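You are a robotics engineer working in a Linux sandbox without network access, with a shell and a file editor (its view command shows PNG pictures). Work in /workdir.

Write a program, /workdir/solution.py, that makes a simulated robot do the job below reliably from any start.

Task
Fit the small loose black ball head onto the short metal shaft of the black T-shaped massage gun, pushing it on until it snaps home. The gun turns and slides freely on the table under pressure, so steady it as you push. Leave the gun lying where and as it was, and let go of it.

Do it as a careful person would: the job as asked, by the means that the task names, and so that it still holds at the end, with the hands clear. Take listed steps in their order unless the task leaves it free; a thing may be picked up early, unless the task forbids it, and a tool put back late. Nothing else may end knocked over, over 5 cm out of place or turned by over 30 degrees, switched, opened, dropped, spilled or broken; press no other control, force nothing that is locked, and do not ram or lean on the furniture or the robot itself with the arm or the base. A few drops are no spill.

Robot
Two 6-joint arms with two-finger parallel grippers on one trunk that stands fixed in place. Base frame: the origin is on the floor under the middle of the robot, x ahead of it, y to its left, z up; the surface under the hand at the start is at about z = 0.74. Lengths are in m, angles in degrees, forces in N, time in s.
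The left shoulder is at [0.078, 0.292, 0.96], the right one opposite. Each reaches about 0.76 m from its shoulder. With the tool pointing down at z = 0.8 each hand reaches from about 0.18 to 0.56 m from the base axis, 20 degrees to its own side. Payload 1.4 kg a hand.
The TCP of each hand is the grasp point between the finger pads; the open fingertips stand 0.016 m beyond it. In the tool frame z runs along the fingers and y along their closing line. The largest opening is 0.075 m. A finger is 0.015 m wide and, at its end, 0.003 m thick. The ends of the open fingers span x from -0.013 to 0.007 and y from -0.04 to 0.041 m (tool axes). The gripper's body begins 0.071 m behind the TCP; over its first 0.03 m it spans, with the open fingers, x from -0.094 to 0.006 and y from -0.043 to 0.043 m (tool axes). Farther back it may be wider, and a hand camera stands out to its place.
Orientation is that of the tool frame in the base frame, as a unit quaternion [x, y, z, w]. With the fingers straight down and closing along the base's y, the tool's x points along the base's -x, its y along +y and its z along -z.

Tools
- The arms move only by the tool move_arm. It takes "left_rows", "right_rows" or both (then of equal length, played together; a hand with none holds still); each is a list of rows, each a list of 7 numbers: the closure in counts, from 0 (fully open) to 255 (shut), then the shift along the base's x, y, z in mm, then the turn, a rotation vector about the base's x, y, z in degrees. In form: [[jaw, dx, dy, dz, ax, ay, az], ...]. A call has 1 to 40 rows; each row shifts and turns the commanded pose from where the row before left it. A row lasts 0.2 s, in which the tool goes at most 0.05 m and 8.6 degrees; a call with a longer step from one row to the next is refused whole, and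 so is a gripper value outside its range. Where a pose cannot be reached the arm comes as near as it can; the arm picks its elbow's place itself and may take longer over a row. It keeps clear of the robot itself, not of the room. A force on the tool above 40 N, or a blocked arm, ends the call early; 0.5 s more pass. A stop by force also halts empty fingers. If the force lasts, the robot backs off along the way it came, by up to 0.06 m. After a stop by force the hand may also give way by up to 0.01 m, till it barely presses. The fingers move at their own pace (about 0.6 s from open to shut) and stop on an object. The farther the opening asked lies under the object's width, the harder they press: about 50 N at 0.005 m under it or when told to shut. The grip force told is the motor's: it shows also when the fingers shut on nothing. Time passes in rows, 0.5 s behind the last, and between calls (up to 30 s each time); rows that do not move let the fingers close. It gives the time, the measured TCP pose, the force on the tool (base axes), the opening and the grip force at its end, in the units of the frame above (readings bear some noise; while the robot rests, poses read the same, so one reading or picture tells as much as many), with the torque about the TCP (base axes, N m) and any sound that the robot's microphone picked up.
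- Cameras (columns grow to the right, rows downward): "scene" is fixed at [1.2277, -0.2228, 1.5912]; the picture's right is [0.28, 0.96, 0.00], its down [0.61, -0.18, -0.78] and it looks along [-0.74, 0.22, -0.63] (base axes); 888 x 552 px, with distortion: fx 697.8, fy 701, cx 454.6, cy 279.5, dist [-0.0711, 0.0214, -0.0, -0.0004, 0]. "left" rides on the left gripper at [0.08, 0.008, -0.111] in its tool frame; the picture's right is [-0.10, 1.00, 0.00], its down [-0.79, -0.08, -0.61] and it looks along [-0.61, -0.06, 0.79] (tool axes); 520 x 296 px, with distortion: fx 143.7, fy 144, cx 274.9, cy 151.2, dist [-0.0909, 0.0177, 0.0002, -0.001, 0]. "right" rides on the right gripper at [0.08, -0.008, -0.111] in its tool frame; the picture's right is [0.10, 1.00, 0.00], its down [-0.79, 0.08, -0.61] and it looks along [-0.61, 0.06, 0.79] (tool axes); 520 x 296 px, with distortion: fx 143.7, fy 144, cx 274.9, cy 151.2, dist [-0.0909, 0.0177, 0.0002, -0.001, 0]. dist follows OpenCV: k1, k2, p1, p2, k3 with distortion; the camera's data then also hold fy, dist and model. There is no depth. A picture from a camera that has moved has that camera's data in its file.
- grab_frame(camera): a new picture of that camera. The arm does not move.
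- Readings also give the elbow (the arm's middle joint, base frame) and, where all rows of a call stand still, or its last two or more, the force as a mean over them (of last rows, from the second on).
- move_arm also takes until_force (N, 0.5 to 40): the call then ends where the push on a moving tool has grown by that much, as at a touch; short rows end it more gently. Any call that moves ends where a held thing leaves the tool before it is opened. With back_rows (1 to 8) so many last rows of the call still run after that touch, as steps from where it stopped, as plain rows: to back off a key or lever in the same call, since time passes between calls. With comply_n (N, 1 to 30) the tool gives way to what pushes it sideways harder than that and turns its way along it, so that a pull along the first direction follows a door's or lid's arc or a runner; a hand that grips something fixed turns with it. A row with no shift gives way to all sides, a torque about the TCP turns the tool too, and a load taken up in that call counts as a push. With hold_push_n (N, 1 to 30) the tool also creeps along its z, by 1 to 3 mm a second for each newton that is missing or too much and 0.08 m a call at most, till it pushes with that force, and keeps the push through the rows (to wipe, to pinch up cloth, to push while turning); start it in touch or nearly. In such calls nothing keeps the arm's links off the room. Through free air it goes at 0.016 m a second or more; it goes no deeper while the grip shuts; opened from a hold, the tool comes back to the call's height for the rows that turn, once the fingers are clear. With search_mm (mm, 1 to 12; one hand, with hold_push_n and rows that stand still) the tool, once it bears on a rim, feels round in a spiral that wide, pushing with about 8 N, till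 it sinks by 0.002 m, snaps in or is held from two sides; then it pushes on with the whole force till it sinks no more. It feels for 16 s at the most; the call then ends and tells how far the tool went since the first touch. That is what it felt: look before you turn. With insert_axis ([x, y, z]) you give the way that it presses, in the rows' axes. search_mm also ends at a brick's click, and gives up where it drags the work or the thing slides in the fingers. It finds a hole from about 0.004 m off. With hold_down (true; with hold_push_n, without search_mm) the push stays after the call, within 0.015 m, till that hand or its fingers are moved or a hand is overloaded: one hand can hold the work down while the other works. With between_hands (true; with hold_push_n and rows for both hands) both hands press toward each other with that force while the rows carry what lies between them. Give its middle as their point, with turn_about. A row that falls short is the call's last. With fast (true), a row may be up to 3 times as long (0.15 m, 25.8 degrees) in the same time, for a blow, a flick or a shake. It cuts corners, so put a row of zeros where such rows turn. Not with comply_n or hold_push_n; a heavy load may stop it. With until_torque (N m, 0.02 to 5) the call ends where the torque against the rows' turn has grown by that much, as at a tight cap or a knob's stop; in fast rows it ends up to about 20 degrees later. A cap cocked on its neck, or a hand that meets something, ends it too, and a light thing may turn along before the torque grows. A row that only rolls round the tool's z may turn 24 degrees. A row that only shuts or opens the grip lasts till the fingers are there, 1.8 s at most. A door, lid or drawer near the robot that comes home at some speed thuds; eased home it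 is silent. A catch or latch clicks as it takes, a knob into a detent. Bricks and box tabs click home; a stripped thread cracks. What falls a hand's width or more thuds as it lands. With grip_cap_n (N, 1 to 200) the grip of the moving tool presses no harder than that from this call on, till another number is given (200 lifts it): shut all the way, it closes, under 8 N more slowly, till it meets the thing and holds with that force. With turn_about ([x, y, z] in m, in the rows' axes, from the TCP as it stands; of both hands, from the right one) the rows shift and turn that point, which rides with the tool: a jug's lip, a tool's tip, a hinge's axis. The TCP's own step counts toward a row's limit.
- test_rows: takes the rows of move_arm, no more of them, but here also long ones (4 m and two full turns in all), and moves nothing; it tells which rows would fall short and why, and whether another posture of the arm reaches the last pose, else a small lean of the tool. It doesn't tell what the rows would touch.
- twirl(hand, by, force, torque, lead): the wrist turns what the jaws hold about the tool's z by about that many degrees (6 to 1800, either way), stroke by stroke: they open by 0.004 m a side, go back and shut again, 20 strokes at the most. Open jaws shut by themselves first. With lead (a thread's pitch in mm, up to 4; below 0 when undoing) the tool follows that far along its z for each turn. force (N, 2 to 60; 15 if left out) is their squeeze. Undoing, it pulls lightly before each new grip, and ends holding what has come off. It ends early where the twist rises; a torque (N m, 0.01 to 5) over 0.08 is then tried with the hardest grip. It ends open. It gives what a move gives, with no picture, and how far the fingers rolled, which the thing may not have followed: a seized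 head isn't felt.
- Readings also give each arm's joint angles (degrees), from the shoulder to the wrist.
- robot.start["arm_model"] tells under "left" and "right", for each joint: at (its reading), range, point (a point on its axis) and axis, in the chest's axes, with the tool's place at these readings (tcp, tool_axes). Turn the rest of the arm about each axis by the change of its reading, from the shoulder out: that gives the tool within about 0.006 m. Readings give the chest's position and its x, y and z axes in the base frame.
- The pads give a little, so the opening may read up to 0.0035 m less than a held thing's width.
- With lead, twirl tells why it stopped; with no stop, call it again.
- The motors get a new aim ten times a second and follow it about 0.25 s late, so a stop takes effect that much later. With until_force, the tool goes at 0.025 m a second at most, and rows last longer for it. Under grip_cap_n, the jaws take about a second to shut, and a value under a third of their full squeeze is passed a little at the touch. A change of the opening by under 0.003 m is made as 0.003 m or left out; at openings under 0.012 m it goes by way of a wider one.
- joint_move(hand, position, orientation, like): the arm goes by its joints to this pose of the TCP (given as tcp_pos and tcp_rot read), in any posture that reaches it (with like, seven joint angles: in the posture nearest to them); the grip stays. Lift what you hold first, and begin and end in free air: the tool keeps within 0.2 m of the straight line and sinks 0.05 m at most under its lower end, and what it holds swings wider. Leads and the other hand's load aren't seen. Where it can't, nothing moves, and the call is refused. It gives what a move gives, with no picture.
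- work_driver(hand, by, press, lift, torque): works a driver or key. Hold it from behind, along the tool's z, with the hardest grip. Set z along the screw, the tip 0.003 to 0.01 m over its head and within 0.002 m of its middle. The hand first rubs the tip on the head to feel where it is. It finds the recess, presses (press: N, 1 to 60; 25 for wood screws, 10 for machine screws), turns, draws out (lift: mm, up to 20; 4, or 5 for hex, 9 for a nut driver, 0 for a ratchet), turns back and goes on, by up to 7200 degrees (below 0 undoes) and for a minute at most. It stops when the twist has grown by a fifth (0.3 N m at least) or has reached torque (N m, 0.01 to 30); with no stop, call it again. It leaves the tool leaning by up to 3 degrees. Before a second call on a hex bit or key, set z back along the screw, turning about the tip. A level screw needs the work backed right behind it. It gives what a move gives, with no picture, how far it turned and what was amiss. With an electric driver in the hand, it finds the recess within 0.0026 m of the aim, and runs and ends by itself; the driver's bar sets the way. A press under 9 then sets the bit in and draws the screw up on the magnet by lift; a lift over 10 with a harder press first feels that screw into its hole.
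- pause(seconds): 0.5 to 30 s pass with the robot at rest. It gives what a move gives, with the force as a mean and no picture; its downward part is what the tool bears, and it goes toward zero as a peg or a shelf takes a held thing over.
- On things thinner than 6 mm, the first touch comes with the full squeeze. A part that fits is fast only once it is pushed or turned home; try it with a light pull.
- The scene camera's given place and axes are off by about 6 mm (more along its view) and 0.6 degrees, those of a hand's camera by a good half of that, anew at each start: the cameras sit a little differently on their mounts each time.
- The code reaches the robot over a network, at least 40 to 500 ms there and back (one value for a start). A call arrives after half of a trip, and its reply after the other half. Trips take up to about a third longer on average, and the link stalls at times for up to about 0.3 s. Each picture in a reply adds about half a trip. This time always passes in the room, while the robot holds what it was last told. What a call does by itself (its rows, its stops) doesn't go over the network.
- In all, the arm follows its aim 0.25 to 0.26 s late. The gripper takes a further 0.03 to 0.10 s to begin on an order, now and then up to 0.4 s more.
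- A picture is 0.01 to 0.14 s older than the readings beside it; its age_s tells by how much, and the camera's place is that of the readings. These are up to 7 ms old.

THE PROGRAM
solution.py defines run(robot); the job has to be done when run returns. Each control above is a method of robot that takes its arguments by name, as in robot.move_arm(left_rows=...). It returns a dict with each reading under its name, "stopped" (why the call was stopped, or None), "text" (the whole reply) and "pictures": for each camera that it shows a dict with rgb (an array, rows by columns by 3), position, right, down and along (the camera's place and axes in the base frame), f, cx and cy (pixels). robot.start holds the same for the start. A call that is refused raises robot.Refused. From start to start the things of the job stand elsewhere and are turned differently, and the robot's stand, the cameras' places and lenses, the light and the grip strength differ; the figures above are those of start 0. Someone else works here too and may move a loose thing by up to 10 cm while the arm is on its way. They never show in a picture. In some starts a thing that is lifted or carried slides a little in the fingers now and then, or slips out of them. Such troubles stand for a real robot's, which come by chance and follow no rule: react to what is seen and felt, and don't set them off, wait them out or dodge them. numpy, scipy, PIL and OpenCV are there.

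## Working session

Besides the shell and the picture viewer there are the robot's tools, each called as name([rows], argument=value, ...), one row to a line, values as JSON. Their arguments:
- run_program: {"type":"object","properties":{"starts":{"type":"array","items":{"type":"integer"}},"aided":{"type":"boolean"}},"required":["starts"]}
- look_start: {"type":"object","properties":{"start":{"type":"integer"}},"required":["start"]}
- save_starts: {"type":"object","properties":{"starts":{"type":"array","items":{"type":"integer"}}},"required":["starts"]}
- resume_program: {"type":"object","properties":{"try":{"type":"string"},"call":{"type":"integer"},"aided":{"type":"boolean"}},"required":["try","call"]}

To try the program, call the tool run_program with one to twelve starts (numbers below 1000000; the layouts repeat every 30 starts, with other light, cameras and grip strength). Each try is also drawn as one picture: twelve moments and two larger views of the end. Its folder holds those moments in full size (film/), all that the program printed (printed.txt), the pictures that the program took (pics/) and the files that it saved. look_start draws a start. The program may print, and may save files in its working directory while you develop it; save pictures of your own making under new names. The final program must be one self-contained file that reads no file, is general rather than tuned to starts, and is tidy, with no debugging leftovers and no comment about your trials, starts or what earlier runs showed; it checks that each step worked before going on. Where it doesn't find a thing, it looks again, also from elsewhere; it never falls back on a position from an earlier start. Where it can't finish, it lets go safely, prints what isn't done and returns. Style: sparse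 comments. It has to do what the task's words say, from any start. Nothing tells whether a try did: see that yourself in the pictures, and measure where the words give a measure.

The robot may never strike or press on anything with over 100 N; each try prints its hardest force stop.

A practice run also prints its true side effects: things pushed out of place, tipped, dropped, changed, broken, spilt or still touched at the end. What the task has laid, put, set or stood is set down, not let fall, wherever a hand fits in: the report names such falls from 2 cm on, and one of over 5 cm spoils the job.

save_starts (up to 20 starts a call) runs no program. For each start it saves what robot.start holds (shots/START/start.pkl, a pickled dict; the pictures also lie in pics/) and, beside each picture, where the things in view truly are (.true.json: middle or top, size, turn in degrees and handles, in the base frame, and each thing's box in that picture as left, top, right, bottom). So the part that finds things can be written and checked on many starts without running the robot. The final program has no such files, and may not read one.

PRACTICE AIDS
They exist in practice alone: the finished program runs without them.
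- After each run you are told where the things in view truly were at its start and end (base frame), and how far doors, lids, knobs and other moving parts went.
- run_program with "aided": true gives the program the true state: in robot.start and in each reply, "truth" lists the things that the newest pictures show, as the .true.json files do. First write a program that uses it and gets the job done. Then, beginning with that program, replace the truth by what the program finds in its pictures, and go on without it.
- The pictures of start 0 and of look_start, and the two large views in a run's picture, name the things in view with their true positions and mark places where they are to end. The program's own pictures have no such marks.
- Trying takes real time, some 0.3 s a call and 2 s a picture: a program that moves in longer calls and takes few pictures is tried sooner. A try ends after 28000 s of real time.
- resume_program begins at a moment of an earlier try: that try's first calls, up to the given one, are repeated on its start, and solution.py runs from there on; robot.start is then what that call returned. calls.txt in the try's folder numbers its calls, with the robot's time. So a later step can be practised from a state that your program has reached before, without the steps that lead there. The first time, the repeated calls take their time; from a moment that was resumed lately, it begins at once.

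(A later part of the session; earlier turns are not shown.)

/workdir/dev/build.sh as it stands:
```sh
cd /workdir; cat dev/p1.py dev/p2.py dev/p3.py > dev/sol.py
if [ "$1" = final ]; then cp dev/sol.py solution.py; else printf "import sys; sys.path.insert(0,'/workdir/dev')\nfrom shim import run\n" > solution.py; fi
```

run_program(starts=[151,152,153,154,155,156,157,158,159,161,162,164], aided=false)

```text
start 151: the program ran to its end; ended at 154 s after 135 calls; force stops 0; side effects: none; picture: runs/067_start151/film.png
truly, at the start (base frame, m): massage gun middle [0.363, 0.012, 0.76], turned -71.0 degrees; ball head middle [0.37, -0.11, 0.755], turned -90.0 degrees; flask cup middle [0.558, -0.365, 0.972], turned -70.0 degrees; mate cup middle [0.558, -0.267, 0.788], turned -90.0 degrees; vacuum flask middle [0.558, -0.365, 0.857], turned -70.0 degrees; phone middle [0.647, -0.12, 0.79], turned -130.0 degrees; pen middle [0.55, -0.46, 0.745], turned -30.0 degrees; flat side panel middle [0.615, 0.219, 0.74], its own corners [[0.509, 0.277, 0.74], [0.507, 0.165, 0.74], [0.722, 0.161, 0.74], [0.724, 0.273, 0.74]], 100% lying open; carton lid middle [0.733, -0.188, 0.795], turned to -0.0 degrees (shut 0.0, open 170.0)
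truly, at the end (base frame, m): massage gun middle [0.406, 0.098, 0.76], turned -62.0 degrees; ball head middle [0.482, 0.055, 0.761], turned -92.0 degrees; flat side panel middle [0.615, 0.219, 0.74], its own corners [[0.509, 0.277, 0.74], [0.507, 0.165, 0.74], [0.722, 0.161, 0.74], [0.724, 0.273, 0.74]], 100% lying open; phone middle [0.647, -0.12, 0.79], turned -130.0 degrees; mate cup middle [0.558, -0.267, 0.788], turned -90.0 degrees; flat side panel middle [0.676, 0.211, 0.741], its own corners [[0.572, 0.273, 0.741], [0.565, 0.162, 0.741], [0.78, 0.148, 0.74], [0.787, 0.26, 0.74]], 100% lying open; inner tier side panel middle [0.566, 0.506, 0.85], its own corners [[0.55, 0.56, 0.758], [0.582, 0.452, 0.758], [0.582, 0.452, 0.942], [0.55, 0.56, 0.942]], 5% lying open; loose steel tube middle [0.729, 0.003, 0.745], turned -90.0 degrees; inner tier steel tube middle [0.567, 0.502, 0.748], turned -164.0 degrees; loose steel tube middle [0.741, -0.022, 0.745], turned -92.0 degrees; panel sleeve middle [0.566, 0.506, 0.748], turned -164.0 degrees; carton lid middle [0.733, -0.188, 0.795], turned to -0.0 degrees (shut 0.0, open 170.0); vacuum flask middle [0.558, -0.365, 0.857], turned -70.0 degrees; green carton middle [0.733, -0.188, 0.767], turned -130.0 degrees; loose steel tube middle [0.77, -0.01, 0.745], turned -92.0 degrees; loose steel tube middle [0.775, -0.042, 0.745], turned -92.0 degrees
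truly, parts that move: carton lid turns from 0 (shut) to 170 (open) degrees: -0 at the start, -0 to -0 on the way, -0 at the end

start 152: the program ran to its end; ended at 76 s after 73 calls; force stops 0; side effects: none; picture: runs/067_start152/film.png
truly, at the start (base frame, m): massage gun middle [0.344, 0.221, 0.76], turned 11.0 degrees; ball head middle [0.37, -0.01, 0.755], turned -90.0 degrees; mate cup middle [0.558, -0.167, 0.788], turned -90.0 degrees; flask cup middle [0.558, -0.265, 0.972], turned -70.0 degrees; vacuum flask middle [0.558, -0.265, 0.857], turned -70.0 degrees; flat side panel middle [0.615, 0.319, 0.74], its own corners [[0.508, 0.377, 0.74], [0.507, 0.265, 0.74], [0.721, 0.261, 0.74], [0.723, 0.373, 0.74]], 100% lying open; phone middle [0.647, -0.02, 0.79], turned -130.0 degrees; inner tier steel tube middle [0.567, 0.602, 0.951], turned -164.0 degrees; panel sleeve middle [0.566, 0.606, 0.951], turned -164.0 degrees
truly, at the end (base frame, m): massage gun middle [0.345, 0.223, 0.76], turned 11.0 degrees; ball head middle [0.409, 0.283, 0.761], turned -63.0 degrees; flat side panel middle [0.615, 0.319, 0.74], its own corners [[0.508, 0.377, 0.74], [0.507, 0.265, 0.74], [0.721, 0.261, 0.74], [0.723, 0.373, 0.74]], 100% lying open; flat side panel middle [0.676, 0.311, 0.741], its own corners [[0.572, 0.373, 0.741], [0.565, 0.262, 0.741], [0.78, 0.249, 0.74], [0.787, 0.36, 0.74]], 100% lying open; inner tier steel tube middle [0.567, 0.602, 0.951], turned -164.0 degrees; inner tier side panel middle [0.566, 0.606, 0.85], its own corners [[0.55, 0.66, 0.758], [0.582, 0.552, 0.758], [0.582, 0.552, 0.942], [0.55, 0.66, 0.942]], 5% lying open; panel sleeve middle [0.566, 0.606, 0.951], turned -164.0 degrees; phone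 middle [0.647, -0.02, 0.79], turned -130.0 degrees; inner tier steel tube middle [0.567, 0.602, 0.748], turned -164.0 degrees; panel sleeve middle [0.566, 0.606, 0.748], turned -164.0 degrees; mate cup middle [0.558, -0.167, 0.788], turned -90.0 degrees
truly, parts that move: carton lid turns from 0 (shut) to 170 (open) degrees: -0 at the start, -0 to -0 on the way, -0 at the end

start 153: the program ran to its end; ended at 260 s after 210 calls; force stops 0; side effects: none; picture: runs/067_start153/film.png
truly, at the start (base frame, m): massage gun middle [0.487, 0.027, 0.76], turned -95.0 degrees; ball head middle [0.42, -0.11, 0.755], turned -90.0 degrees; flask cup middle [0.608, -0.365, 0.972], turned -70.0 degrees; mate cup middle [0.608, -0.267, 0.788], turned -90.0 degrees; vacuum flask middle [0.608, -0.365, 0.857], turned -70.0 degrees; phone middle [0.697, -0.12, 0.79], turned -130.0 degrees; flat side panel middle [0.665, 0.219, 0.74], its own corners [[0.559, 0.277, 0.74], [0.557, 0.165, 0.74], [0.772, 0.161, 0.74], [0.774, 0.273, 0.74]], 100% lying open; pen middle [0.6, -0.46, 0.745], turned -30.0 degrees
truly, at the end (base frame, m): massage gun middle [0.488, 0.03, 0.76], turned -94.0 degrees; ball head middle [0.53, -0.048, 0.761], turned -94.0 degrees; flat side panel middle [0.665, 0.219, 0.74], its own corners [[0.559, 0.277, 0.74], [0.557, 0.165, 0.74], [0.772, 0.161, 0.74], [0.774, 0.273, 0.74]], 100% lying open; mate cup middle [0.608, -0.267, 0.788], turned -90.0 degrees; phone middle [0.697, -0.12, 0.79], turned -130.0 degrees; flat side panel middle [0.726, 0.211, 0.741], its own corners [[0.622, 0.273, 0.741], [0.615, 0.162, 0.741], [0.83, 0.148, 0.74], [0.837, 0.26, 0.74]], 100% lying open; vacuum flask middle [0.608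, -0.365, 0.857], turned -70.0 degrees; flask cup middle [0.608, -0.365, 0.972], turned -70.0 degrees; carton lid middle [0.783, -0.188, 0.795], turned to -0.0 degrees (shut 0.0, open 170.0); loose steel tube middle [0.779, 0.003, 0.745], turned -90.0 degrees; green carton middle [0.783, -0.188, 0.767], turned -130.0 degrees; loose steel tube middle [0.791, -0.022, 0.745], turned -92.0 degrees; loose steel tube middle [0.82, -0.01, 0.745], turned -92.0 degrees; loose steel tube middle [0.825, -0.042, 0.745], turned -92.0 degrees; pen middle [0.6, -0.46, 0.745], turned -30.0 degrees; black case middle [0.745, -0.366, 0.767], turned -130.0 degrees
truly, parts that move: carton lid turns from 0 (shut) to 170 (open) degrees: -0 at the start, -0 to -0 on the way, -0 at the end

start 154: the program ran to its end; ended at 127 s after 122 calls; force stops 0; side effects: none; picture: runs/067_start154/film.png
truly, at the start (base frame, m): massage gun middle [0.385, 0.173, 0.76], turned -149.0 degrees; ball head middle [0.37, -0.06, 0.755], turned -90.0 degrees; mate cup middle [0.558, -0.217, 0.788], turned -90.0 degrees; flask cup middle [0.558, -0.315, 0.972], turned -70.0 degrees; phone middle [0.647, -0.07, 0.79], turned -130.0 degrees; vacuum flask middle [0.558, -0.315, 0.857], turned -70.0 degrees; flat side panel middle [0.615, 0.269, 0.74], its own corners [[0.509, 0.327, 0.74], [0.507, 0.215, 0.74], [0.722, 0.211, 0.74], [0.724, 0.323, 0.74]], 100% lying open
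truly, at the end (base frame, m): massage gun middle [0.39, 0.172, 0.76], turned -149.0 degrees; ball head middle [0.351, 0.093, 0.761], turned -48.0 degrees; flat side panel middle [0.615, 0.269, 0.74], its own corners [[0.509, 0.327, 0.74], [0.507, 0.215, 0.74], [0.722, 0.211, 0.74], [0.724, 0.323, 0.74]], 100% lying open; flat side panel middle [0.676, 0.261, 0.741], its own corners [[0.572, 0.323, 0.741], [0.565, 0.212, 0.741], [0.78, 0.198, 0.74], [0.787, 0.31, 0.74]], 100% lying open; mate cup middle [0.558, -0.217, 0.788], turned -90.0 degrees; phone middle [0.647, -0.07, 0.79], turned -130.0 degrees; loose steel tube middle [0.729, 0.053, 0.745], turned -90.0 degrees; inner tier side panel middle [0.566, 0.556, 0.85], its own corners [[0.55, 0.61, 0.758], [0.582, 0.502, 0.758], [0.582, 0.502, 0.942], [0.55, 0.61, 0.942]], 5% lying open; inner tier steel tube middle [0.567, 0.552, 0.951], turned -164.0 degrees; inner tier steel tube middle [0.567, 0.552, 0.748], turned -164.0 degrees; panel sleeve middle [0.566, 0.556, 0.951], turned -164.0 degrees; panel sleeve middle [0.566, 0.556, 0.748], turned -164.0 degrees; vacuum flask middle [0.558, -0.315, 0.857], turned -70.0 degrees; flask cup middle [0.558, -0.315, 0.972], turned -70.0 degrees; loose steel tube middle [0.741, 0.028, 0.745], turned -92.0 degrees; loose steel tube middle [0.77, 0.04, 0.745], turned -92.0 degrees
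truly, parts that move: carton lid turns from 0 (shut) to 170 (open) degrees: -0 at the start, -0 to -0 on the way, -0 at the end

start 155: the program ran to its end; ended at 86 s after 71 calls; force stops 0; side effects: none; picture: runs/067_start155/film.png
truly, at the start (base frame, m): massage gun middle [0.403, 0.117, 0.76], turned 59.0 degrees; ball head middle [0.42, -0.11, 0.755], turned -90.0 degrees; mate cup middle [0.608, -0.267, 0.788], turned -90.0 degrees; flat side panel middle [0.665, 0.219, 0.74], its own corners [[0.558, 0.277, 0.74], [0.557, 0.165, 0.74], [0.771, 0.161, 0.74], [0.773, 0.273, 0.74]], 100% lying open; flask cup middle [0.608, -0.365, 0.972], turned -70.0 degrees; vacuum flask middle [0.608, -0.365, 0.857], turned -70.0 degrees; phone middle [0.697, -0.12, 0.79], turned -130.0 degrees; inner tier steel tube middle [0.617, 0.502, 0.951], turned -164.0 degrees; panel sleeve middle [0.616, 0.506, 0.951], turned -164.0 degrees; inner tier side panel middle [0.616, 0.506, 0.85], its own corners [[0.6, 0.56, 0.758], [0.632, 0.452, 0.758], [0.632, 0.452, 0.942], [0.6, 0.56, 0.942]], 5% lying open; flat side panel middle [0.726, 0.211, 0.741], its own corners [[0.622, 0.273, 0.741], [0.615, 0.162, 0.741], [0.83, 0.149, 0.74], [0.837, 0.26, 0.74]], 100% lying open
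truly, at the end (base frame, m): massage gun middle [0.435, 0.18, 0.76], turned 58.0 degrees; ball head middle [0.435, 0.268, 0.761], turned -63.0 degrees; inner tier side panel middle [0.616, 0.506, 0.85], its own corners [[0.6, 0.56, 0.758], [0.632, 0.452, 0.758], [0.632, 0.452, 0.942], [0.6, 0.56, 0.942]], 5% lying open; inner tier steel tube middle [0.617, 0.502, 0.748], turned -164.0 degrees; panel sleeve middle [0.616, 0.506, 0.748], turned -164.0 degrees; flat side panel middle [0.665, 0.219, 0.74], its own corners [[0.558, 0.277, 0.74], [0.557, 0.165, 0.74], [0.771, 0.161, 0.74], [0.773, 0.273, 0.74]], 100% lying open; flat side panel middle [0.726, 0.211, 0.741], its own corners [[0.622, 0.273, 0.741], [0.615, 0.162, 0.741], [0.83, 0.149, 0.74], [0.837, 0.26, 0.74]], 100% lying open; middle tier side panel middle [0.568, 0.671, 0.85], its own corners [[0.552, 0.725, 0.758], [0.584, 0.617, 0.758], [0.584, 0.617, 0.942], [0.552, 0.725, 0.942]], 6% lying open; panel sleeve middle [0.568, 0.671, 0.748], turned -164.0 degrees; rack shelf middle [0.836, 0.476, 0.85], turned -164.0 degrees; phone middle [0.697, -0.12, 0.79], turned -130.0 degrees
truly, parts that move: carton lid turns from 0 (shut) to 170 (open) degrees: -0 at the start, -0 to -0 on the way, -0 at the end

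start 156: the program ran to its end; ended at 128 s after 123 calls; force stops 0; side effects: none; picture: runs/067_start156/film.png
truly, at the start (base frame, m): massage gun middle [0.405, 0.123, 0.76], turned -107.0 degrees; ball head middle [0.47, -0.06, 0.755], turned -90.0 degrees; mate cup middle [0.658, -0.217, 0.788], turned -90.0 degrees; flask cup middle [0.658, -0.315, 0.972], turned -70.0 degrees; flat side panel middle [0.715, 0.269, 0.74], its own corners [[0.608, 0.327, 0.74], [0.607, 0.215, 0.74], [0.821, 0.211, 0.74], [0.823, 0.323, 0.74]], 100% lying open; vacuum flask middle [0.658, -0.315, 0.857], turned -70.0 degrees; inner tier steel tube middle [0.667, 0.552, 0.951], turned -164.0 degrees; panel sleeve middle [0.666, 0.556, 0.951], turned -164.0 degrees
truly, at the end (base frame, m): massage gun middle [0.408, 0.125, 0.76], turned -107.0 degrees; ball head middle [0.431, 0.04, 0.761], turned -86.0 degrees; mate cup middle [0.658, -0.217, 0.788], turned -90.0 degrees; flat side panel middle [0.715, 0.269, 0.74], its own corners [[0.608, 0.327, 0.74], [0.607, 0.215, 0.74], [0.821, 0.211, 0.74], [0.823, 0.323, 0.74]], 100% lying open; phone middle [0.747, -0.07, 0.79], turned -130.0 degrees; flat side panel middle [0.776, 0.261, 0.741], its own corners [[0.672, 0.323, 0.741], [0.665, 0.212, 0.741], [0.88, 0.199, 0.74], [0.887, 0.31, 0.74]], 100% lying open; vacuum flask middle [0.658, -0.315, 0.857], turned -70.0 degrees; flask cup middle [0.658, -0.315, 0.972], turned -70.0 degrees; carton lid middle [0.833, -0.138, 0.795], turned to -0.0 degrees (shut 0.0, open 170.0); loose steel tube middle [0.829, 0.054, 0.745], turned -90.0 degrees; green carton middle [0.833, -0.138, 0.767], turned -129.0 degrees; loose steel tube middle [0.841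, 0.028, 0.745], turned -92.0 degrees; inner tier side panel middle [0.666, 0.556, 0.85], its own corners [[0.65, 0.61, 0.758], [0.682, 0.502, 0.758], [0.682, 0.502, 0.942], [0.65, 0.61, 0.942]], 5% lying open; inner tier steel tube middle [0.667, 0.552, 0.951], turned -164.0 degrees; panel sleeve middle [0.666, 0.556, 0.748], turned -164.0 degrees; panel sleeve middle [0.666, 0.556, 0.951], turned -164.0 degrees
truly, parts that move: carton lid turns from 0 (shut) to 170 (open) degrees: -0 at the start, -0 to -0 on the way, -0 at the end

start 157: the program ran to its end; ended at 154 s after 90 calls; force stops 0; side effects: none; picture: runs/067_start157/film.png
truly, at the start (base frame, m): massage gun middle [0.358, 0.146, 0.76], turned 167.0 degrees; ball head middle [0.42, -0.06, 0.755], turned -90.0 degrees; mate cup middle [0.608, -0.217, 0.788], turned -90.0 degrees; flask cup middle [0.608, -0.315, 0.972], turned -70.0 degrees; panel sleeve middle [0.616, 0.556, 0.951], turned -164.0 degrees; vacuum flask middle [0.608, -0.315, 0.857], turned -70.0 degrees; flat side panel middle [0.665, 0.269, 0.74], its own corners [[0.559, 0.327, 0.74], [0.557, 0.215, 0.74], [0.772, 0.211, 0.74], [0.774, 0.323, 0.74]], 100% lying open
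truly, at the end (base frame, m): massage gun middle [0.426, 0.13, 0.76], turned 170.0 degrees; ball head middle [0.344, 0.096, 0.761], turned 56.0 degrees; flat side panel middle [0.665, 0.269, 0.74], its own corners [[0.559, 0.327, 0.74], [0.557, 0.215, 0.74], [0.772, 0.211, 0.74], [0.774, 0.323, 0.74]], 100% lying open; flat side panel middle [0.726, 0.261, 0.741], its own corners [[0.622, 0.323, 0.741], [0.615, 0.212, 0.741], [0.83, 0.198, 0.74], [0.837, 0.31, 0.74]], 100% lying open; loose steel tube middle [0.779, 0.053, 0.745], turned -90.0 degrees; mate cup middle [0.608, -0.217, 0.788], turned -90.0 degrees; loose steel tube middle [0.791, 0.028, 0.745], turned -92.0 degrees; loose steel tube middle [0.82, 0.04, 0.745], turned -92.0 degrees; loose steel tube middle [0.825, 0.008, 0.745], turned -92.0 degrees
truly, parts that move: carton lid turns from 0 (shut) to 170 (open) degrees: -0 at the start, -0 to -0 on the way, -0 at the end

start 158: the program ran to its end; ended at 172 s after 138 calls; force stops 0; side effects: none; picture: runs/067_start158/film.png
truly, at the start (base frame, m): massage gun middle [0.57, 0.1, 0.76], turned -109.0 degrees; ball head middle [0.42, -0.06, 0.755], turned -90.0 degrees; mate cup middle [0.608, -0.217, 0.788], turned -90.0 degrees; flask cup middle [0.608, -0.315, 0.972], turned -70.0 degrees; vacuum flask middle [0.608, -0.315, 0.857], turned -70.0 degrees; phone middle [0.697, -0.07, 0.79], turned -130.0 degrees; pen middle [0.6, -0.41, 0.745], turned -30.0 degrees
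truly, at the end (base frame, m): massage gun middle [0.572, 0.097, 0.76], turned -109.0 degrees; flat side panel middle [0.665, 0.269, 0.74], its own corners [[0.558, 0.327, 0.74], [0.557, 0.215, 0.74], [0.771, 0.211, 0.74], [0.773, 0.323, 0.74]], 100% lying open; ball head middle [0.592, 0.011, 0.761], turned -130.0 degrees; flat side panel middle [0.726, 0.261, 0.741], its own corners [[0.622, 0.323, 0.741], [0.615, 0.212, 0.741], [0.83, 0.199, 0.74], [0.837, 0.31, 0.74]], 100% lying open; phone middle [0.697, -0.07, 0.79], turned -130.0 degrees; mate cup middle [0.608, -0.217, 0.788], turned -90.0 degrees; loose steel tube middle [0.779, 0.054, 0.745], turned -90.0 degrees; vacuum flask middle [0.608, -0.315, 0.857], turned -70.0 degrees; loose steel tube middle [0.791, 0.028, 0.745], turned -92.0 degrees; flask cup middle [0.608, -0.315, 0.972], turned -70.0 degrees; carton lid middle [0.783, -0.138, 0.795], turned to -0.0 degrees (shut 0.0, open 170.0); loose steel tube middle [0.82, 0.04, 0.745], turned -92.0 degrees; green carton middle [0.783, -0.138, 0.767], turned -129.0 degrees; loose steel tube middle [0.825, 0.008, 0.745], turned -92.0 degrees; inner tier side panel middle [0.616, 0.556, 0.85], its own corners [[0.6, 0.61, 0.758], [0.632, 0.502, 0.758], [0.632, 0.502, 0.942], [0.6, 0.61, 0.942]], 5% lying open; inner tier steel tube middle [0.617, 0.552, 0.748], turned -164.0 degrees
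truly, parts that move: carton lid turns from 0 (shut) to 170 (open) degrees: -0 at the start, -0 to -0 on the way, -0 at the end

start 159: the program ran to its end; ended at 85 s after 83 calls; force stops 0; side effects: none; picture: runs/067_start159/film.png
truly, at the start (base frame, m): massage gun middle [0.475, 0.121, 0.76], turned -110.0 degrees; ball head middle [0.42, -0.06, 0.755], turned -90.0 degrees; mate cup middle [0.608, -0.217, 0.788], turned -90.0 degrees; flask cup middle [0.608, -0.315, 0.972], turned -70.0 degrees; vacuum flask middle [0.608, -0.315, 0.857], turned -70.0 degrees; phone middle [0.697, -0.07, 0.79], turned -130.0 degrees; flat side panel middle [0.665, 0.269, 0.74], its own corners [[0.559, 0.327, 0.74], [0.557, 0.215, 0.74], [0.772, 0.211, 0.74], [0.774, 0.323, 0.74]], 100% lying open; panel sleeve middle [0.616, 0.556, 0.951], turned -164.0 degrees
truly, at the end (base frame, m): massage gun middle [0.472, 0.125, 0.76], turned -108.0 degrees; ball head middle [0.494, 0.04, 0.761], turned -8.0 degrees; mate cup middle [0.608, -0.217, 0.788], turned -90.0 degrees; flat side panel middle [0.665, 0.269, 0.74], its own corners [[0.559, 0.327, 0.74], [0.557, 0.215, 0.74], [0.772, 0.211, 0.74], [0.774, 0.323, 0.74]], 100% lying open; phone middle [0.697, -0.07, 0.79], turned -130.0 degrees; vacuum flask middle [0.608, -0.315, 0.857], turned -70.0 degrees; flat side panel middle [0.726, 0.261, 0.741], its own corners [[0.622, 0.323, 0.741], [0.615, 0.212, 0.741], [0.83, 0.198, 0.74], [0.837, 0.31, 0.74]], 100% lying open; flask cup middle [0.608, -0.315, 0.972], turned -70.0 degrees; loose steel tube middle [0.779, 0.053, 0.745], turned -90.0 degrees; pen middle [0.6, -0.41, 0.745], turned -30.0 degrees; inner tier side panel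 middle [0.616, 0.556, 0.85], its own corners [[0.6, 0.61, 0.758], [0.632, 0.502, 0.758], [0.632, 0.502, 0.942], [0.6, 0.61, 0.942]], 5% lying open; loose steel tube middle [0.791, 0.028, 0.745], turned -92.0 degrees
truly, parts that move: carton lid turns from 0 (shut) to 170 (open) degrees: -0 at the start, -0 to -0 on the way, -0 at the end

start 161: the program ran to its end; ended at 100 s after 76 calls; force stops 0; side effects: none; picture: runs/067_start161/film.png
truly, at the start (base frame, m): massage gun middle [0.468, 0.181, 0.76], turned 66.0 degrees; ball head middle [0.42, -0.06, 0.755], turned -90.0 degrees; flat side panel middle [0.665, 0.269, 0.74], its own corners [[0.559, 0.327, 0.74], [0.557, 0.215, 0.74], [0.772, 0.211, 0.74], [0.774, 0.323, 0.74]], 100% lying open; mate cup middle [0.608, -0.217, 0.788], turned -90.0 degrees; inner tier steel tube middle [0.617, 0.552, 0.951], turned -164.0 degrees; panel sleeve middle [0.616, 0.556, 0.951], turned -164.0 degrees; flask cup middle [0.608, -0.315, 0.972], turned -70.0 degrees; inner tier side panel middle [0.616, 0.556, 0.85], its own corners [[0.6, 0.61, 0.758], [0.632, 0.502, 0.758], [0.632, 0.502, 0.942], [0.6, 0.61, 0.942]], 5% lying open; flat side panel middle [0.726, 0.261, 0.741], its own corners [[0.622, 0.323, 0.741], [0.615, 0.212, 0.741], [0.83, 0.198, 0.74], [0.837, 0.31, 0.74]], 100% lying open
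truly, at the end (base frame, m): massage gun middle [0.469, 0.183, 0.76], turned 65.0 degrees; ball head middle [0.458, 0.27, 0.761], turned -67.0 degrees; flat side panel middle [0.665, 0.269, 0.74], its own corners [[0.559, 0.327, 0.74], [0.557, 0.215, 0.74], [0.772, 0.211, 0.74], [0.774, 0.323, 0.74]], 100% lying open; inner tier side panel middle [0.616, 0.556, 0.85], its own corners [[0.6, 0.61, 0.758], [0.632, 0.502, 0.758], [0.632, 0.502, 0.942], [0.6, 0.61, 0.942]], 5% lying open; inner tier steel tube middle [0.617, 0.552, 0.748], turned -164.0 degrees; panel sleeve middle [0.616, 0.556, 0.748], turned -164.0 degrees; flat side panel middle [0.726, 0.261, 0.741], its own corners [[0.622, 0.323, 0.741], [0.615, 0.212, 0.741], [0.83, 0.198, 0.74], [0.837, 0.31, 0.74]], 100% lying open; phone middle [0.697, -0.07, 0.79], turned -130.0 degrees; mate cup middle [0.608, -0.217, 0.788], turned -90.0 degrees; middle tier side panel middle [0.568, 0.721, 0.85], its own corners [[0.552, 0.775, 0.758], [0.584, 0.667, 0.758], [0.584, 0.667, 0.942], [0.552, 0.775, 0.942]], 6% lying open; panel sleeve middle [0.568, 0.721, 0.748], turned -164.0 degrees; loose steel tube middle [0.779, 0.053, 0.745], turned -90.0 degrees; loose steel tube middle [0.791, 0.028, 0.745], turned -92.0 degrees
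truly, parts that move: carton lid turns from 0 (shut) to 170 (open) degrees: -0 at the start, -0 to -0 on the way, -0 at the end

start 162: the program ran to its end; ended at 130 s after 123 calls; force stops 0; side effects: none; picture: runs/067_start162/film.png
truly, at the start (base frame, m): massage gun middle [0.391, 0.183, 0.76], turned 178.0 degrees; ball head middle [0.42, -0.06, 0.755], turned -90.0 degrees; mate cup middle [0.608, -0.217, 0.788], turned -90.0 degrees; flask cup middle [0.608, -0.315, 0.972], turned -70.0 degrees; vacuum flask middle [0.608, -0.315, 0.857], turned -70.0 degrees; phone middle [0.697, -0.07, 0.79], turned -130.0 degrees; panel sleeve middle [0.616, 0.556, 0.951], turned -164.0 degrees
truly, at the end (base frame, m): massage gun middle [0.392, 0.183, 0.76], turned 178.0 degrees; ball head middle [0.315, 0.139, 0.761], turned -65.0 degrees; flat side panel middle [0.665, 0.269, 0.74], its own corners [[0.558, 0.327, 0.74], [0.557, 0.215, 0.74], [0.771, 0.211, 0.74], [0.773, 0.323, 0.74]], 100% lying open; flat side panel middle [0.726, 0.261, 0.741], its own corners [[0.622, 0.323, 0.741], [0.615, 0.212, 0.741], [0.83, 0.199, 0.74], [0.837, 0.31, 0.74]], 100% lying open; phone middle [0.697, -0.07, 0.79], turned -130.0 degrees; inner tier side panel middle [0.616, 0.556, 0.85], its own corners [[0.6, 0.61, 0.758], [0.632, 0.502, 0.758], [0.632, 0.502, 0.942], [0.6, 0.61, 0.942]], 5% lying open; loose steel tube middle [0.779, 0.054, 0.745], turned -90.0 degrees
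truly, parts that move: carton lid turns from 0 (shut) to 170 (open) degrees: -0 at the start, -0 to -0 on the way, -0 at the end

start 164: the program ran to its end; ended at 76 s after 66 calls; force stops 0; side effects: none; picture: runs/067_start164/film.png
truly, at the start (base frame, m): massage gun middle [0.369, 0.115, 0.76], turned -62.0 degrees; ball head middle [0.42, -0.06, 0.755], turned -90.0 degrees; mate cup middle [0.608, -0.217, 0.788], turned -90.0 degrees; flask cup middle [0.608, -0.315, 0.972], turned -70.0 degrees; vacuum flask middle [0.608, -0.315, 0.857], turned -70.0 degrees; phone middle [0.697, -0.07, 0.79], turned -130.0 degrees; inner tier steel tube middle [0.617, 0.552, 0.951], turned -164.0 degrees; panel sleeve middle [0.616, 0.556, 0.951], turned -164.0 degrees
truly, at the end (base frame, m): massage gun middle [0.369, 0.115, 0.76], turned -62.0 degrees; ball head middle [0.446, 0.071, 0.761], turned -75.0 degrees; phone middle [0.697, -0.07, 0.79], turned -130.0 degrees; mate cup middle [0.608, -0.217, 0.788], turned -90.0 degrees; loose steel tube middle [0.779, 0.054, 0.745], turned -90.0 degrees; loose steel tube middle [0.791, 0.028, 0.745], turned -92.0 degrees; carton lid middle [0.783, -0.138, 0.795], turned to -0.0 degrees (shut 0.0, open 170.0); vacuum flask middle [0.608, -0.315, 0.857], turned -70.0 degrees; green carton middle [0.783, -0.138, 0.767], turned -129.0 degrees; flat side panel middle [0.665, 0.269, 0.74], its own corners [[0.558, 0.327, 0.74], [0.557, 0.215, 0.74], [0.771, 0.211, 0.74], [0.773, 0.323, 0.74]], 100% lying open; loose steel tube middle [0.82, 0.04, 0.745], turned -92.0 degrees; loose steel tube middle [0.825, 0.008, 0.745], turned -92.0 degrees; flask cup middle [0.608, -0.315, 0.972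], turned -70.0 degrees; flat side panel middle [0.726, 0.261, 0.741], its own corners [[0.622, 0.323, 0.741], [0.615, 0.212, 0.741], [0.83, 0.199, 0.74], [0.837, 0.31, 0.74]], 100% lying open; black case middle [0.745, -0.316, 0.767], turned -130.0 degrees; inner tier side panel middle [0.616, 0.556, 0.85], its own corners [[0.6, 0.61, 0.758], [0.632, 0.502, 0.758], [0.632, 0.502, 0.942], [0.6, 0.61, 0.942]], 5% lying open
truly, parts that move: carton lid turns from 0 (shut) to 170 (open) degrees: -0 at the start, -0 to -0 on the way, -0 at the end
```

```bash
cd /workdir/runs; python - <<'EOF'
import numpy as np
D={151:([0.363,0.012,-71],[0.406,0.098,-62],[0.482,0.055]),152:([0.344,0.221,11],[0.345,0.223,11],[0.409,0.283]),153:([0.487,0.027,-95],[0.488,0.03,-94],[0.53,-0.048]),
154:([0.385,0.173,-149],[0.39,0.172,-149],[0.351,0.093]),155:([0.403,0.117,59],[0.435,0.18,58],[0.435,0.268]),156:([0.405,0.123,-107],[0.408,0.125,-107],[0.431,0.04]),
157:([0.358,0.146,167],[0.426,0.13,170],[0.344,0.096]),158:([0.57,0.1,-109],[0.572,0.097,-109],[0.592,0.011]),159:([0.475,0.121,-110],[0.472,0.125,-108],[0.494,0.04]),
161:([0.468,0.181,66],[0.469,0.183,65],[0.458,0.27]),162:([0.391,0.183,178],[0.392,0.183,178],[0.315,0.139]),164:([0.369,0.115,-62],[0.369,0.115,-62],[0.446,0.071])}
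for k,(a,b,c) in D.items():
    t=np.radians(b[2]); R=np.array([[np.cos(t),-np.sin(t)],[np.sin(t),np.cos(t)]])
    print(k,'ball in gun frame',((np.array(c)-b[:2])@R*1000).round(1),'gun shift',round(1000*np.hypot(b[0]-a[0],b[1]-a[1])),b[2]-a[2])
EOF
for s in 151 152 153 154 155 156 157 158 159 161 162 164; do echo "$s: printed=[$(cat 067_start$s/printed.txt)] $(grep -ci snap 067_start$s/calls.txt) $(grep -ci 'thud\|pop' 067_start$s/calls.txt)"; done; head -5 067_start151/calls.txt | cut -c1-250; ls 067_start151/pics | head -100 | tr '\n' ' '
```

```text
151 ball in gun frame [73.6 46.9] gun shift 96 9
152 ball in gun frame [74.3 46.7] gun shift 2 0
153 ball in gun frame [74.9 47.3] gun shift 3 1
154 ball in gun frame [74.1 47.6] gun shift 5 0
155 ball in gun frame [74.6 46.6] gun shift 71 -1
156 ball in gun frame [74.6 46.8] gun shift 4 0
157 ball in gun frame [74.9 47.7] gun shift 70 3
158 ball in gun frame [74.8 46.9] gun shift 4 0
159 ball in gun frame [74.  47.2] gun shift 5 2
161 ball in gun frame [74.2 46.7] gun shift 2 -1
162 ball in gun frame [75.4 46.7] gun shift 1 0
164 ball in gun frame [75.  47.3] gun shift 0 0
151: printed=[] 0 0
152: printed=[] 0 0
153: printed=[] 0 0
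154: printed=[] 0 0
155: printed=[] 0 0
156: printed=[] 0 0
157: printed=[] 0 0
158: printed=[] 0 0
159: printed=[] 0 0
161: printed=[] 0 0
162: printed=[] 0 0
164: printed=[] 0 0
1 5.7 s move_arm
2 7.4 s move_arm
3 7.6 s grab_frame
4 8.1 s grab_frame
5 8.6 s grab_frame
000_left.json 000_left.png 000_right.json 000_right.png 000_scene.json 000_scene.png 004_left.json 004_left.png 005_right.json 005_right.png 006_scene.json 006_scene.png 007_scene.json 007_scene.png 008_scene.json 008_scene.png 010_right.json 010_right.png 013_right.json 013_right.png 014_scene.json 014_scene.png 016_right.json 016_right.png 017_scene.json 017_scene.png 020_right.json 020_right.png 021_scene.json 021_scene.png 027_right.json 027_right.png 028_scene.json 028_scene.png 031_right.json 031_right.png 032_scene.json 032_scene.png 033_right.json 033_right.png 034_left.json 034_left.png 036_scene.json 036_scene.png 037_left.json 037_left.png 040_left.json 040_left.png 042_left.json 042_left.png 047_left.json 047_left.png 048_scene.json 048_scene.png 050_left.json 050_left.png 053_right.json 053_right.png 054_left.json 054_left.png 055_scene.json 055_scene.png 057_right.json 057_right.png 063_right.json 063_right.png 064_left.json 064_left.png 065_scene.json 065_scene.png 072_right.json 072_right.png 073_left.json 073_left.png 080_right.json 080_right.png 081_left.json 081_left.png 088_right.json 088_right.png 089_left.json 089_left.png 091_right.json 091_right.png 092_left.json 092_left.png 093_right.json 093_right.png 094_left.json 094_left.png 097_right.json 097_right.png 098_left.json 098_left.png 100_right.json 100_right.png 101_left.json 101_left.png 104_right.json 104_right.png 
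```

View /workdir/runs/067_start153/film.png

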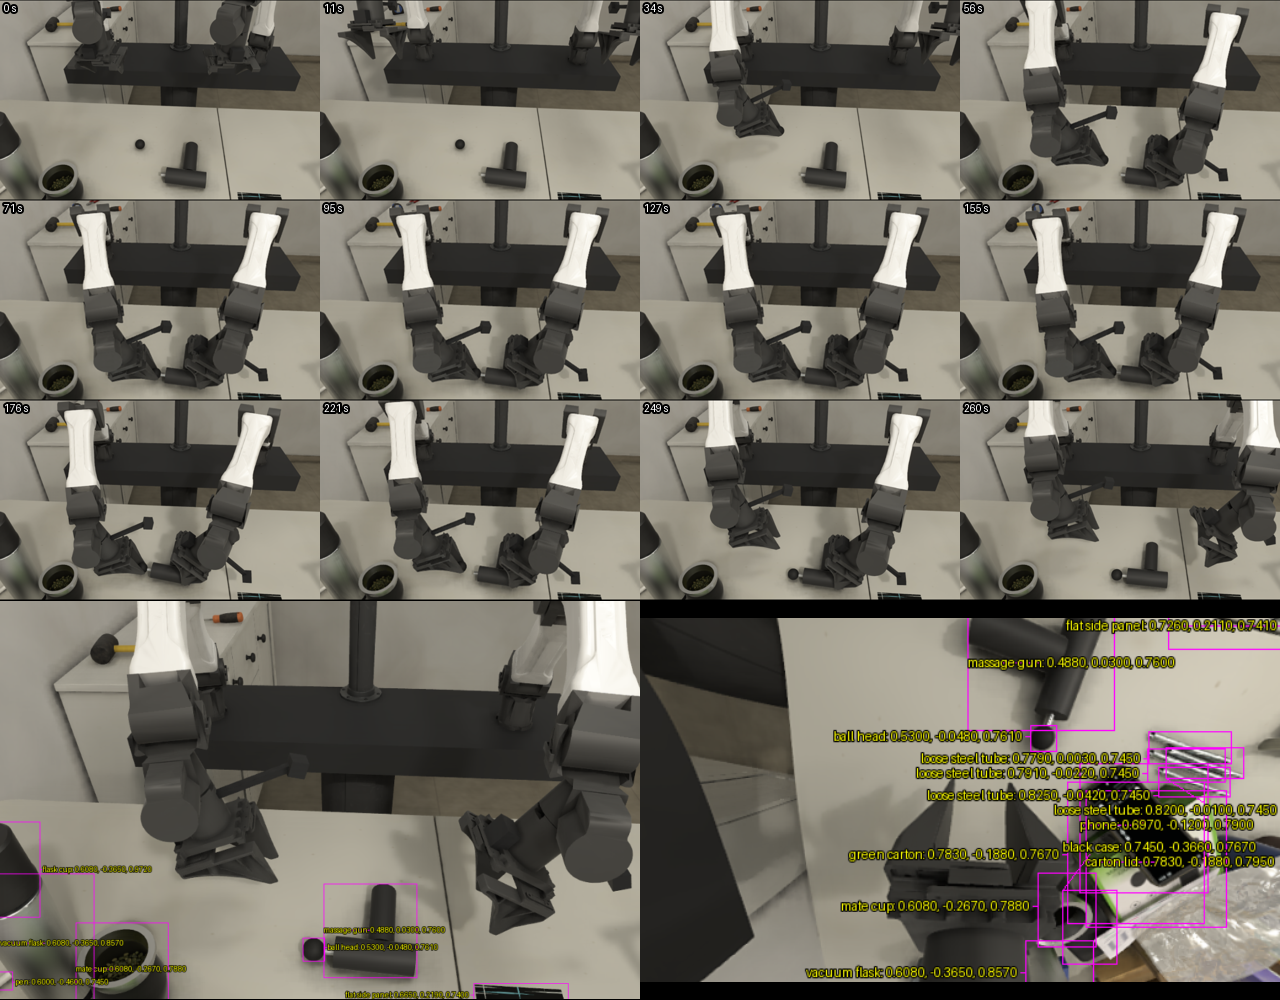

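```bash
cd /workdir/runs; python - <<'EOF'
from PIL import Image, ImageDraw
import glob,os
rows=[]
for s in (151,155,157):
    fs=sorted(glob.glob(f'067_start{s}/pics/*_scene.png'))
    fs=[f for f in fs if not os.path.basename(f).startswith(('000','006','007'))]
    print(s,[os.path.basename(f)[:3] for f in fs])
    rows.append(fs[:7]+fs[-1:])
W,H=400,300
im=Image.new('RGB',(4*W,6*H))
for r,fs in enumerate(rows):
    for c,f in enumerate(fs):
        p=Image.open(f).crop((220,177,720,552)).resize((W,H)); ImageDraw.Draw(p).text((4,4),f[9:12]+' '+os.path.basename(f)[:3],fill='yellow')
        im.paste(p,(c%4*W,(2*r+c//4)*H))
im.save('/workdir/dev/moved067.png')
EOF
```

```text
151 ['008', '014', '017', '021', '028', '032', '036', '048', '055', '065', '151', '154']
155 ['008', '028', '035', '049', '056', '064', '080', '083']
157 ['008', '055', '062', '074', '081', '088', '102', '106', '109']
```

View /workdir/dev/moved067.png

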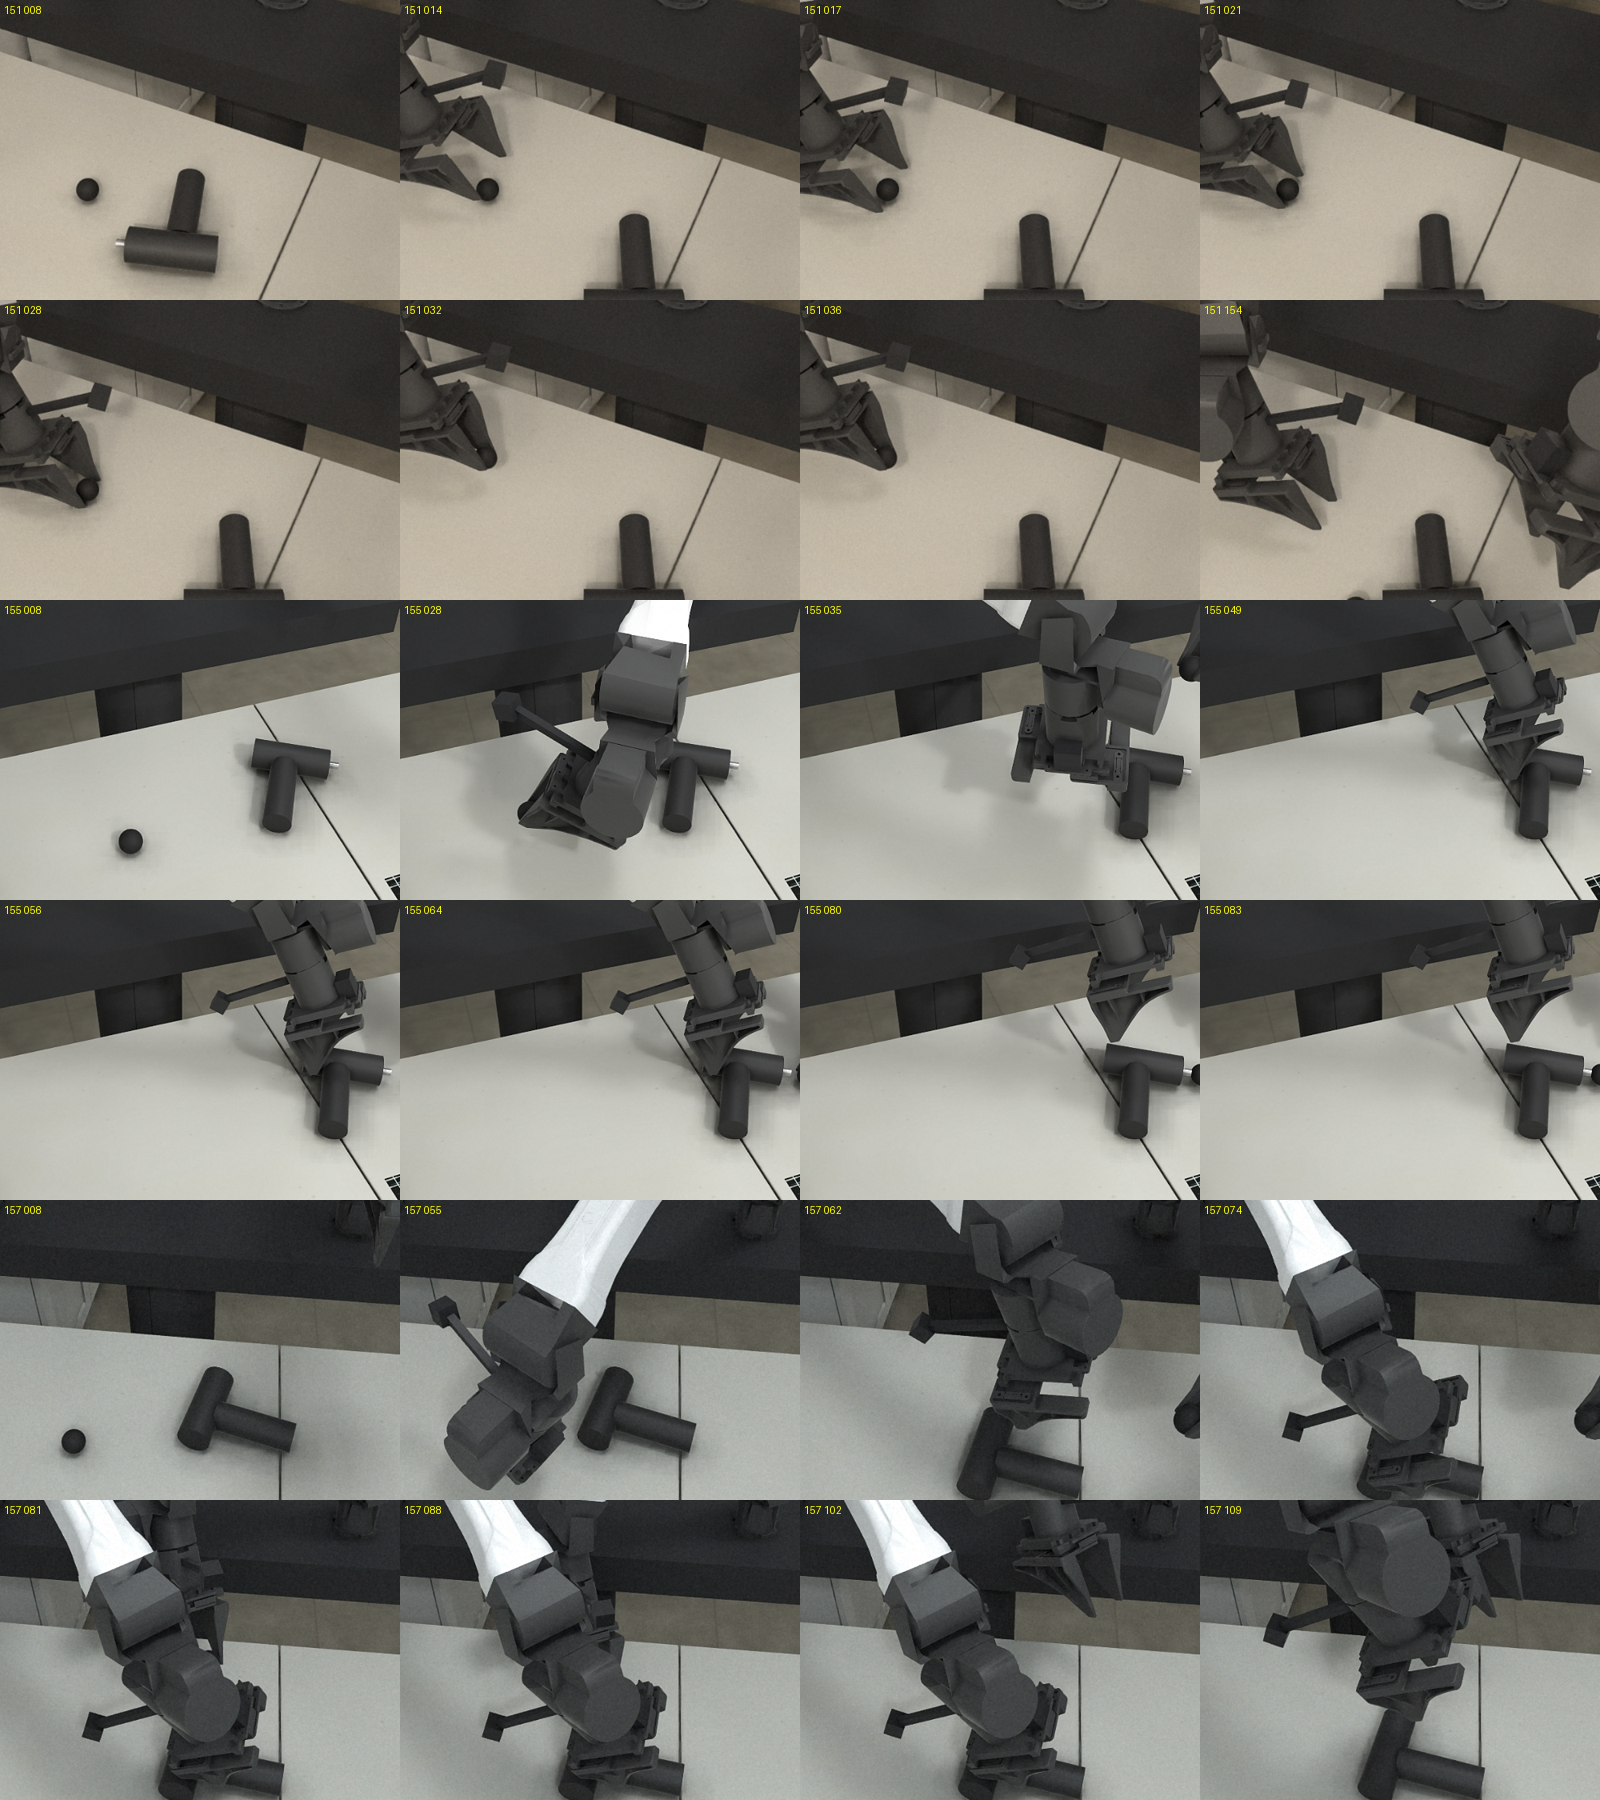

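```bash
cd /workdir; mkdir -p dev/old067; cp dev/p1.py dev/p2.py dev/p3.py solution.py dev/old067/; bash dev/build.sh; cat solution.py
```

```text
import sys; sys.path.insert(0,'/workdir/dev')
from shim import run
```

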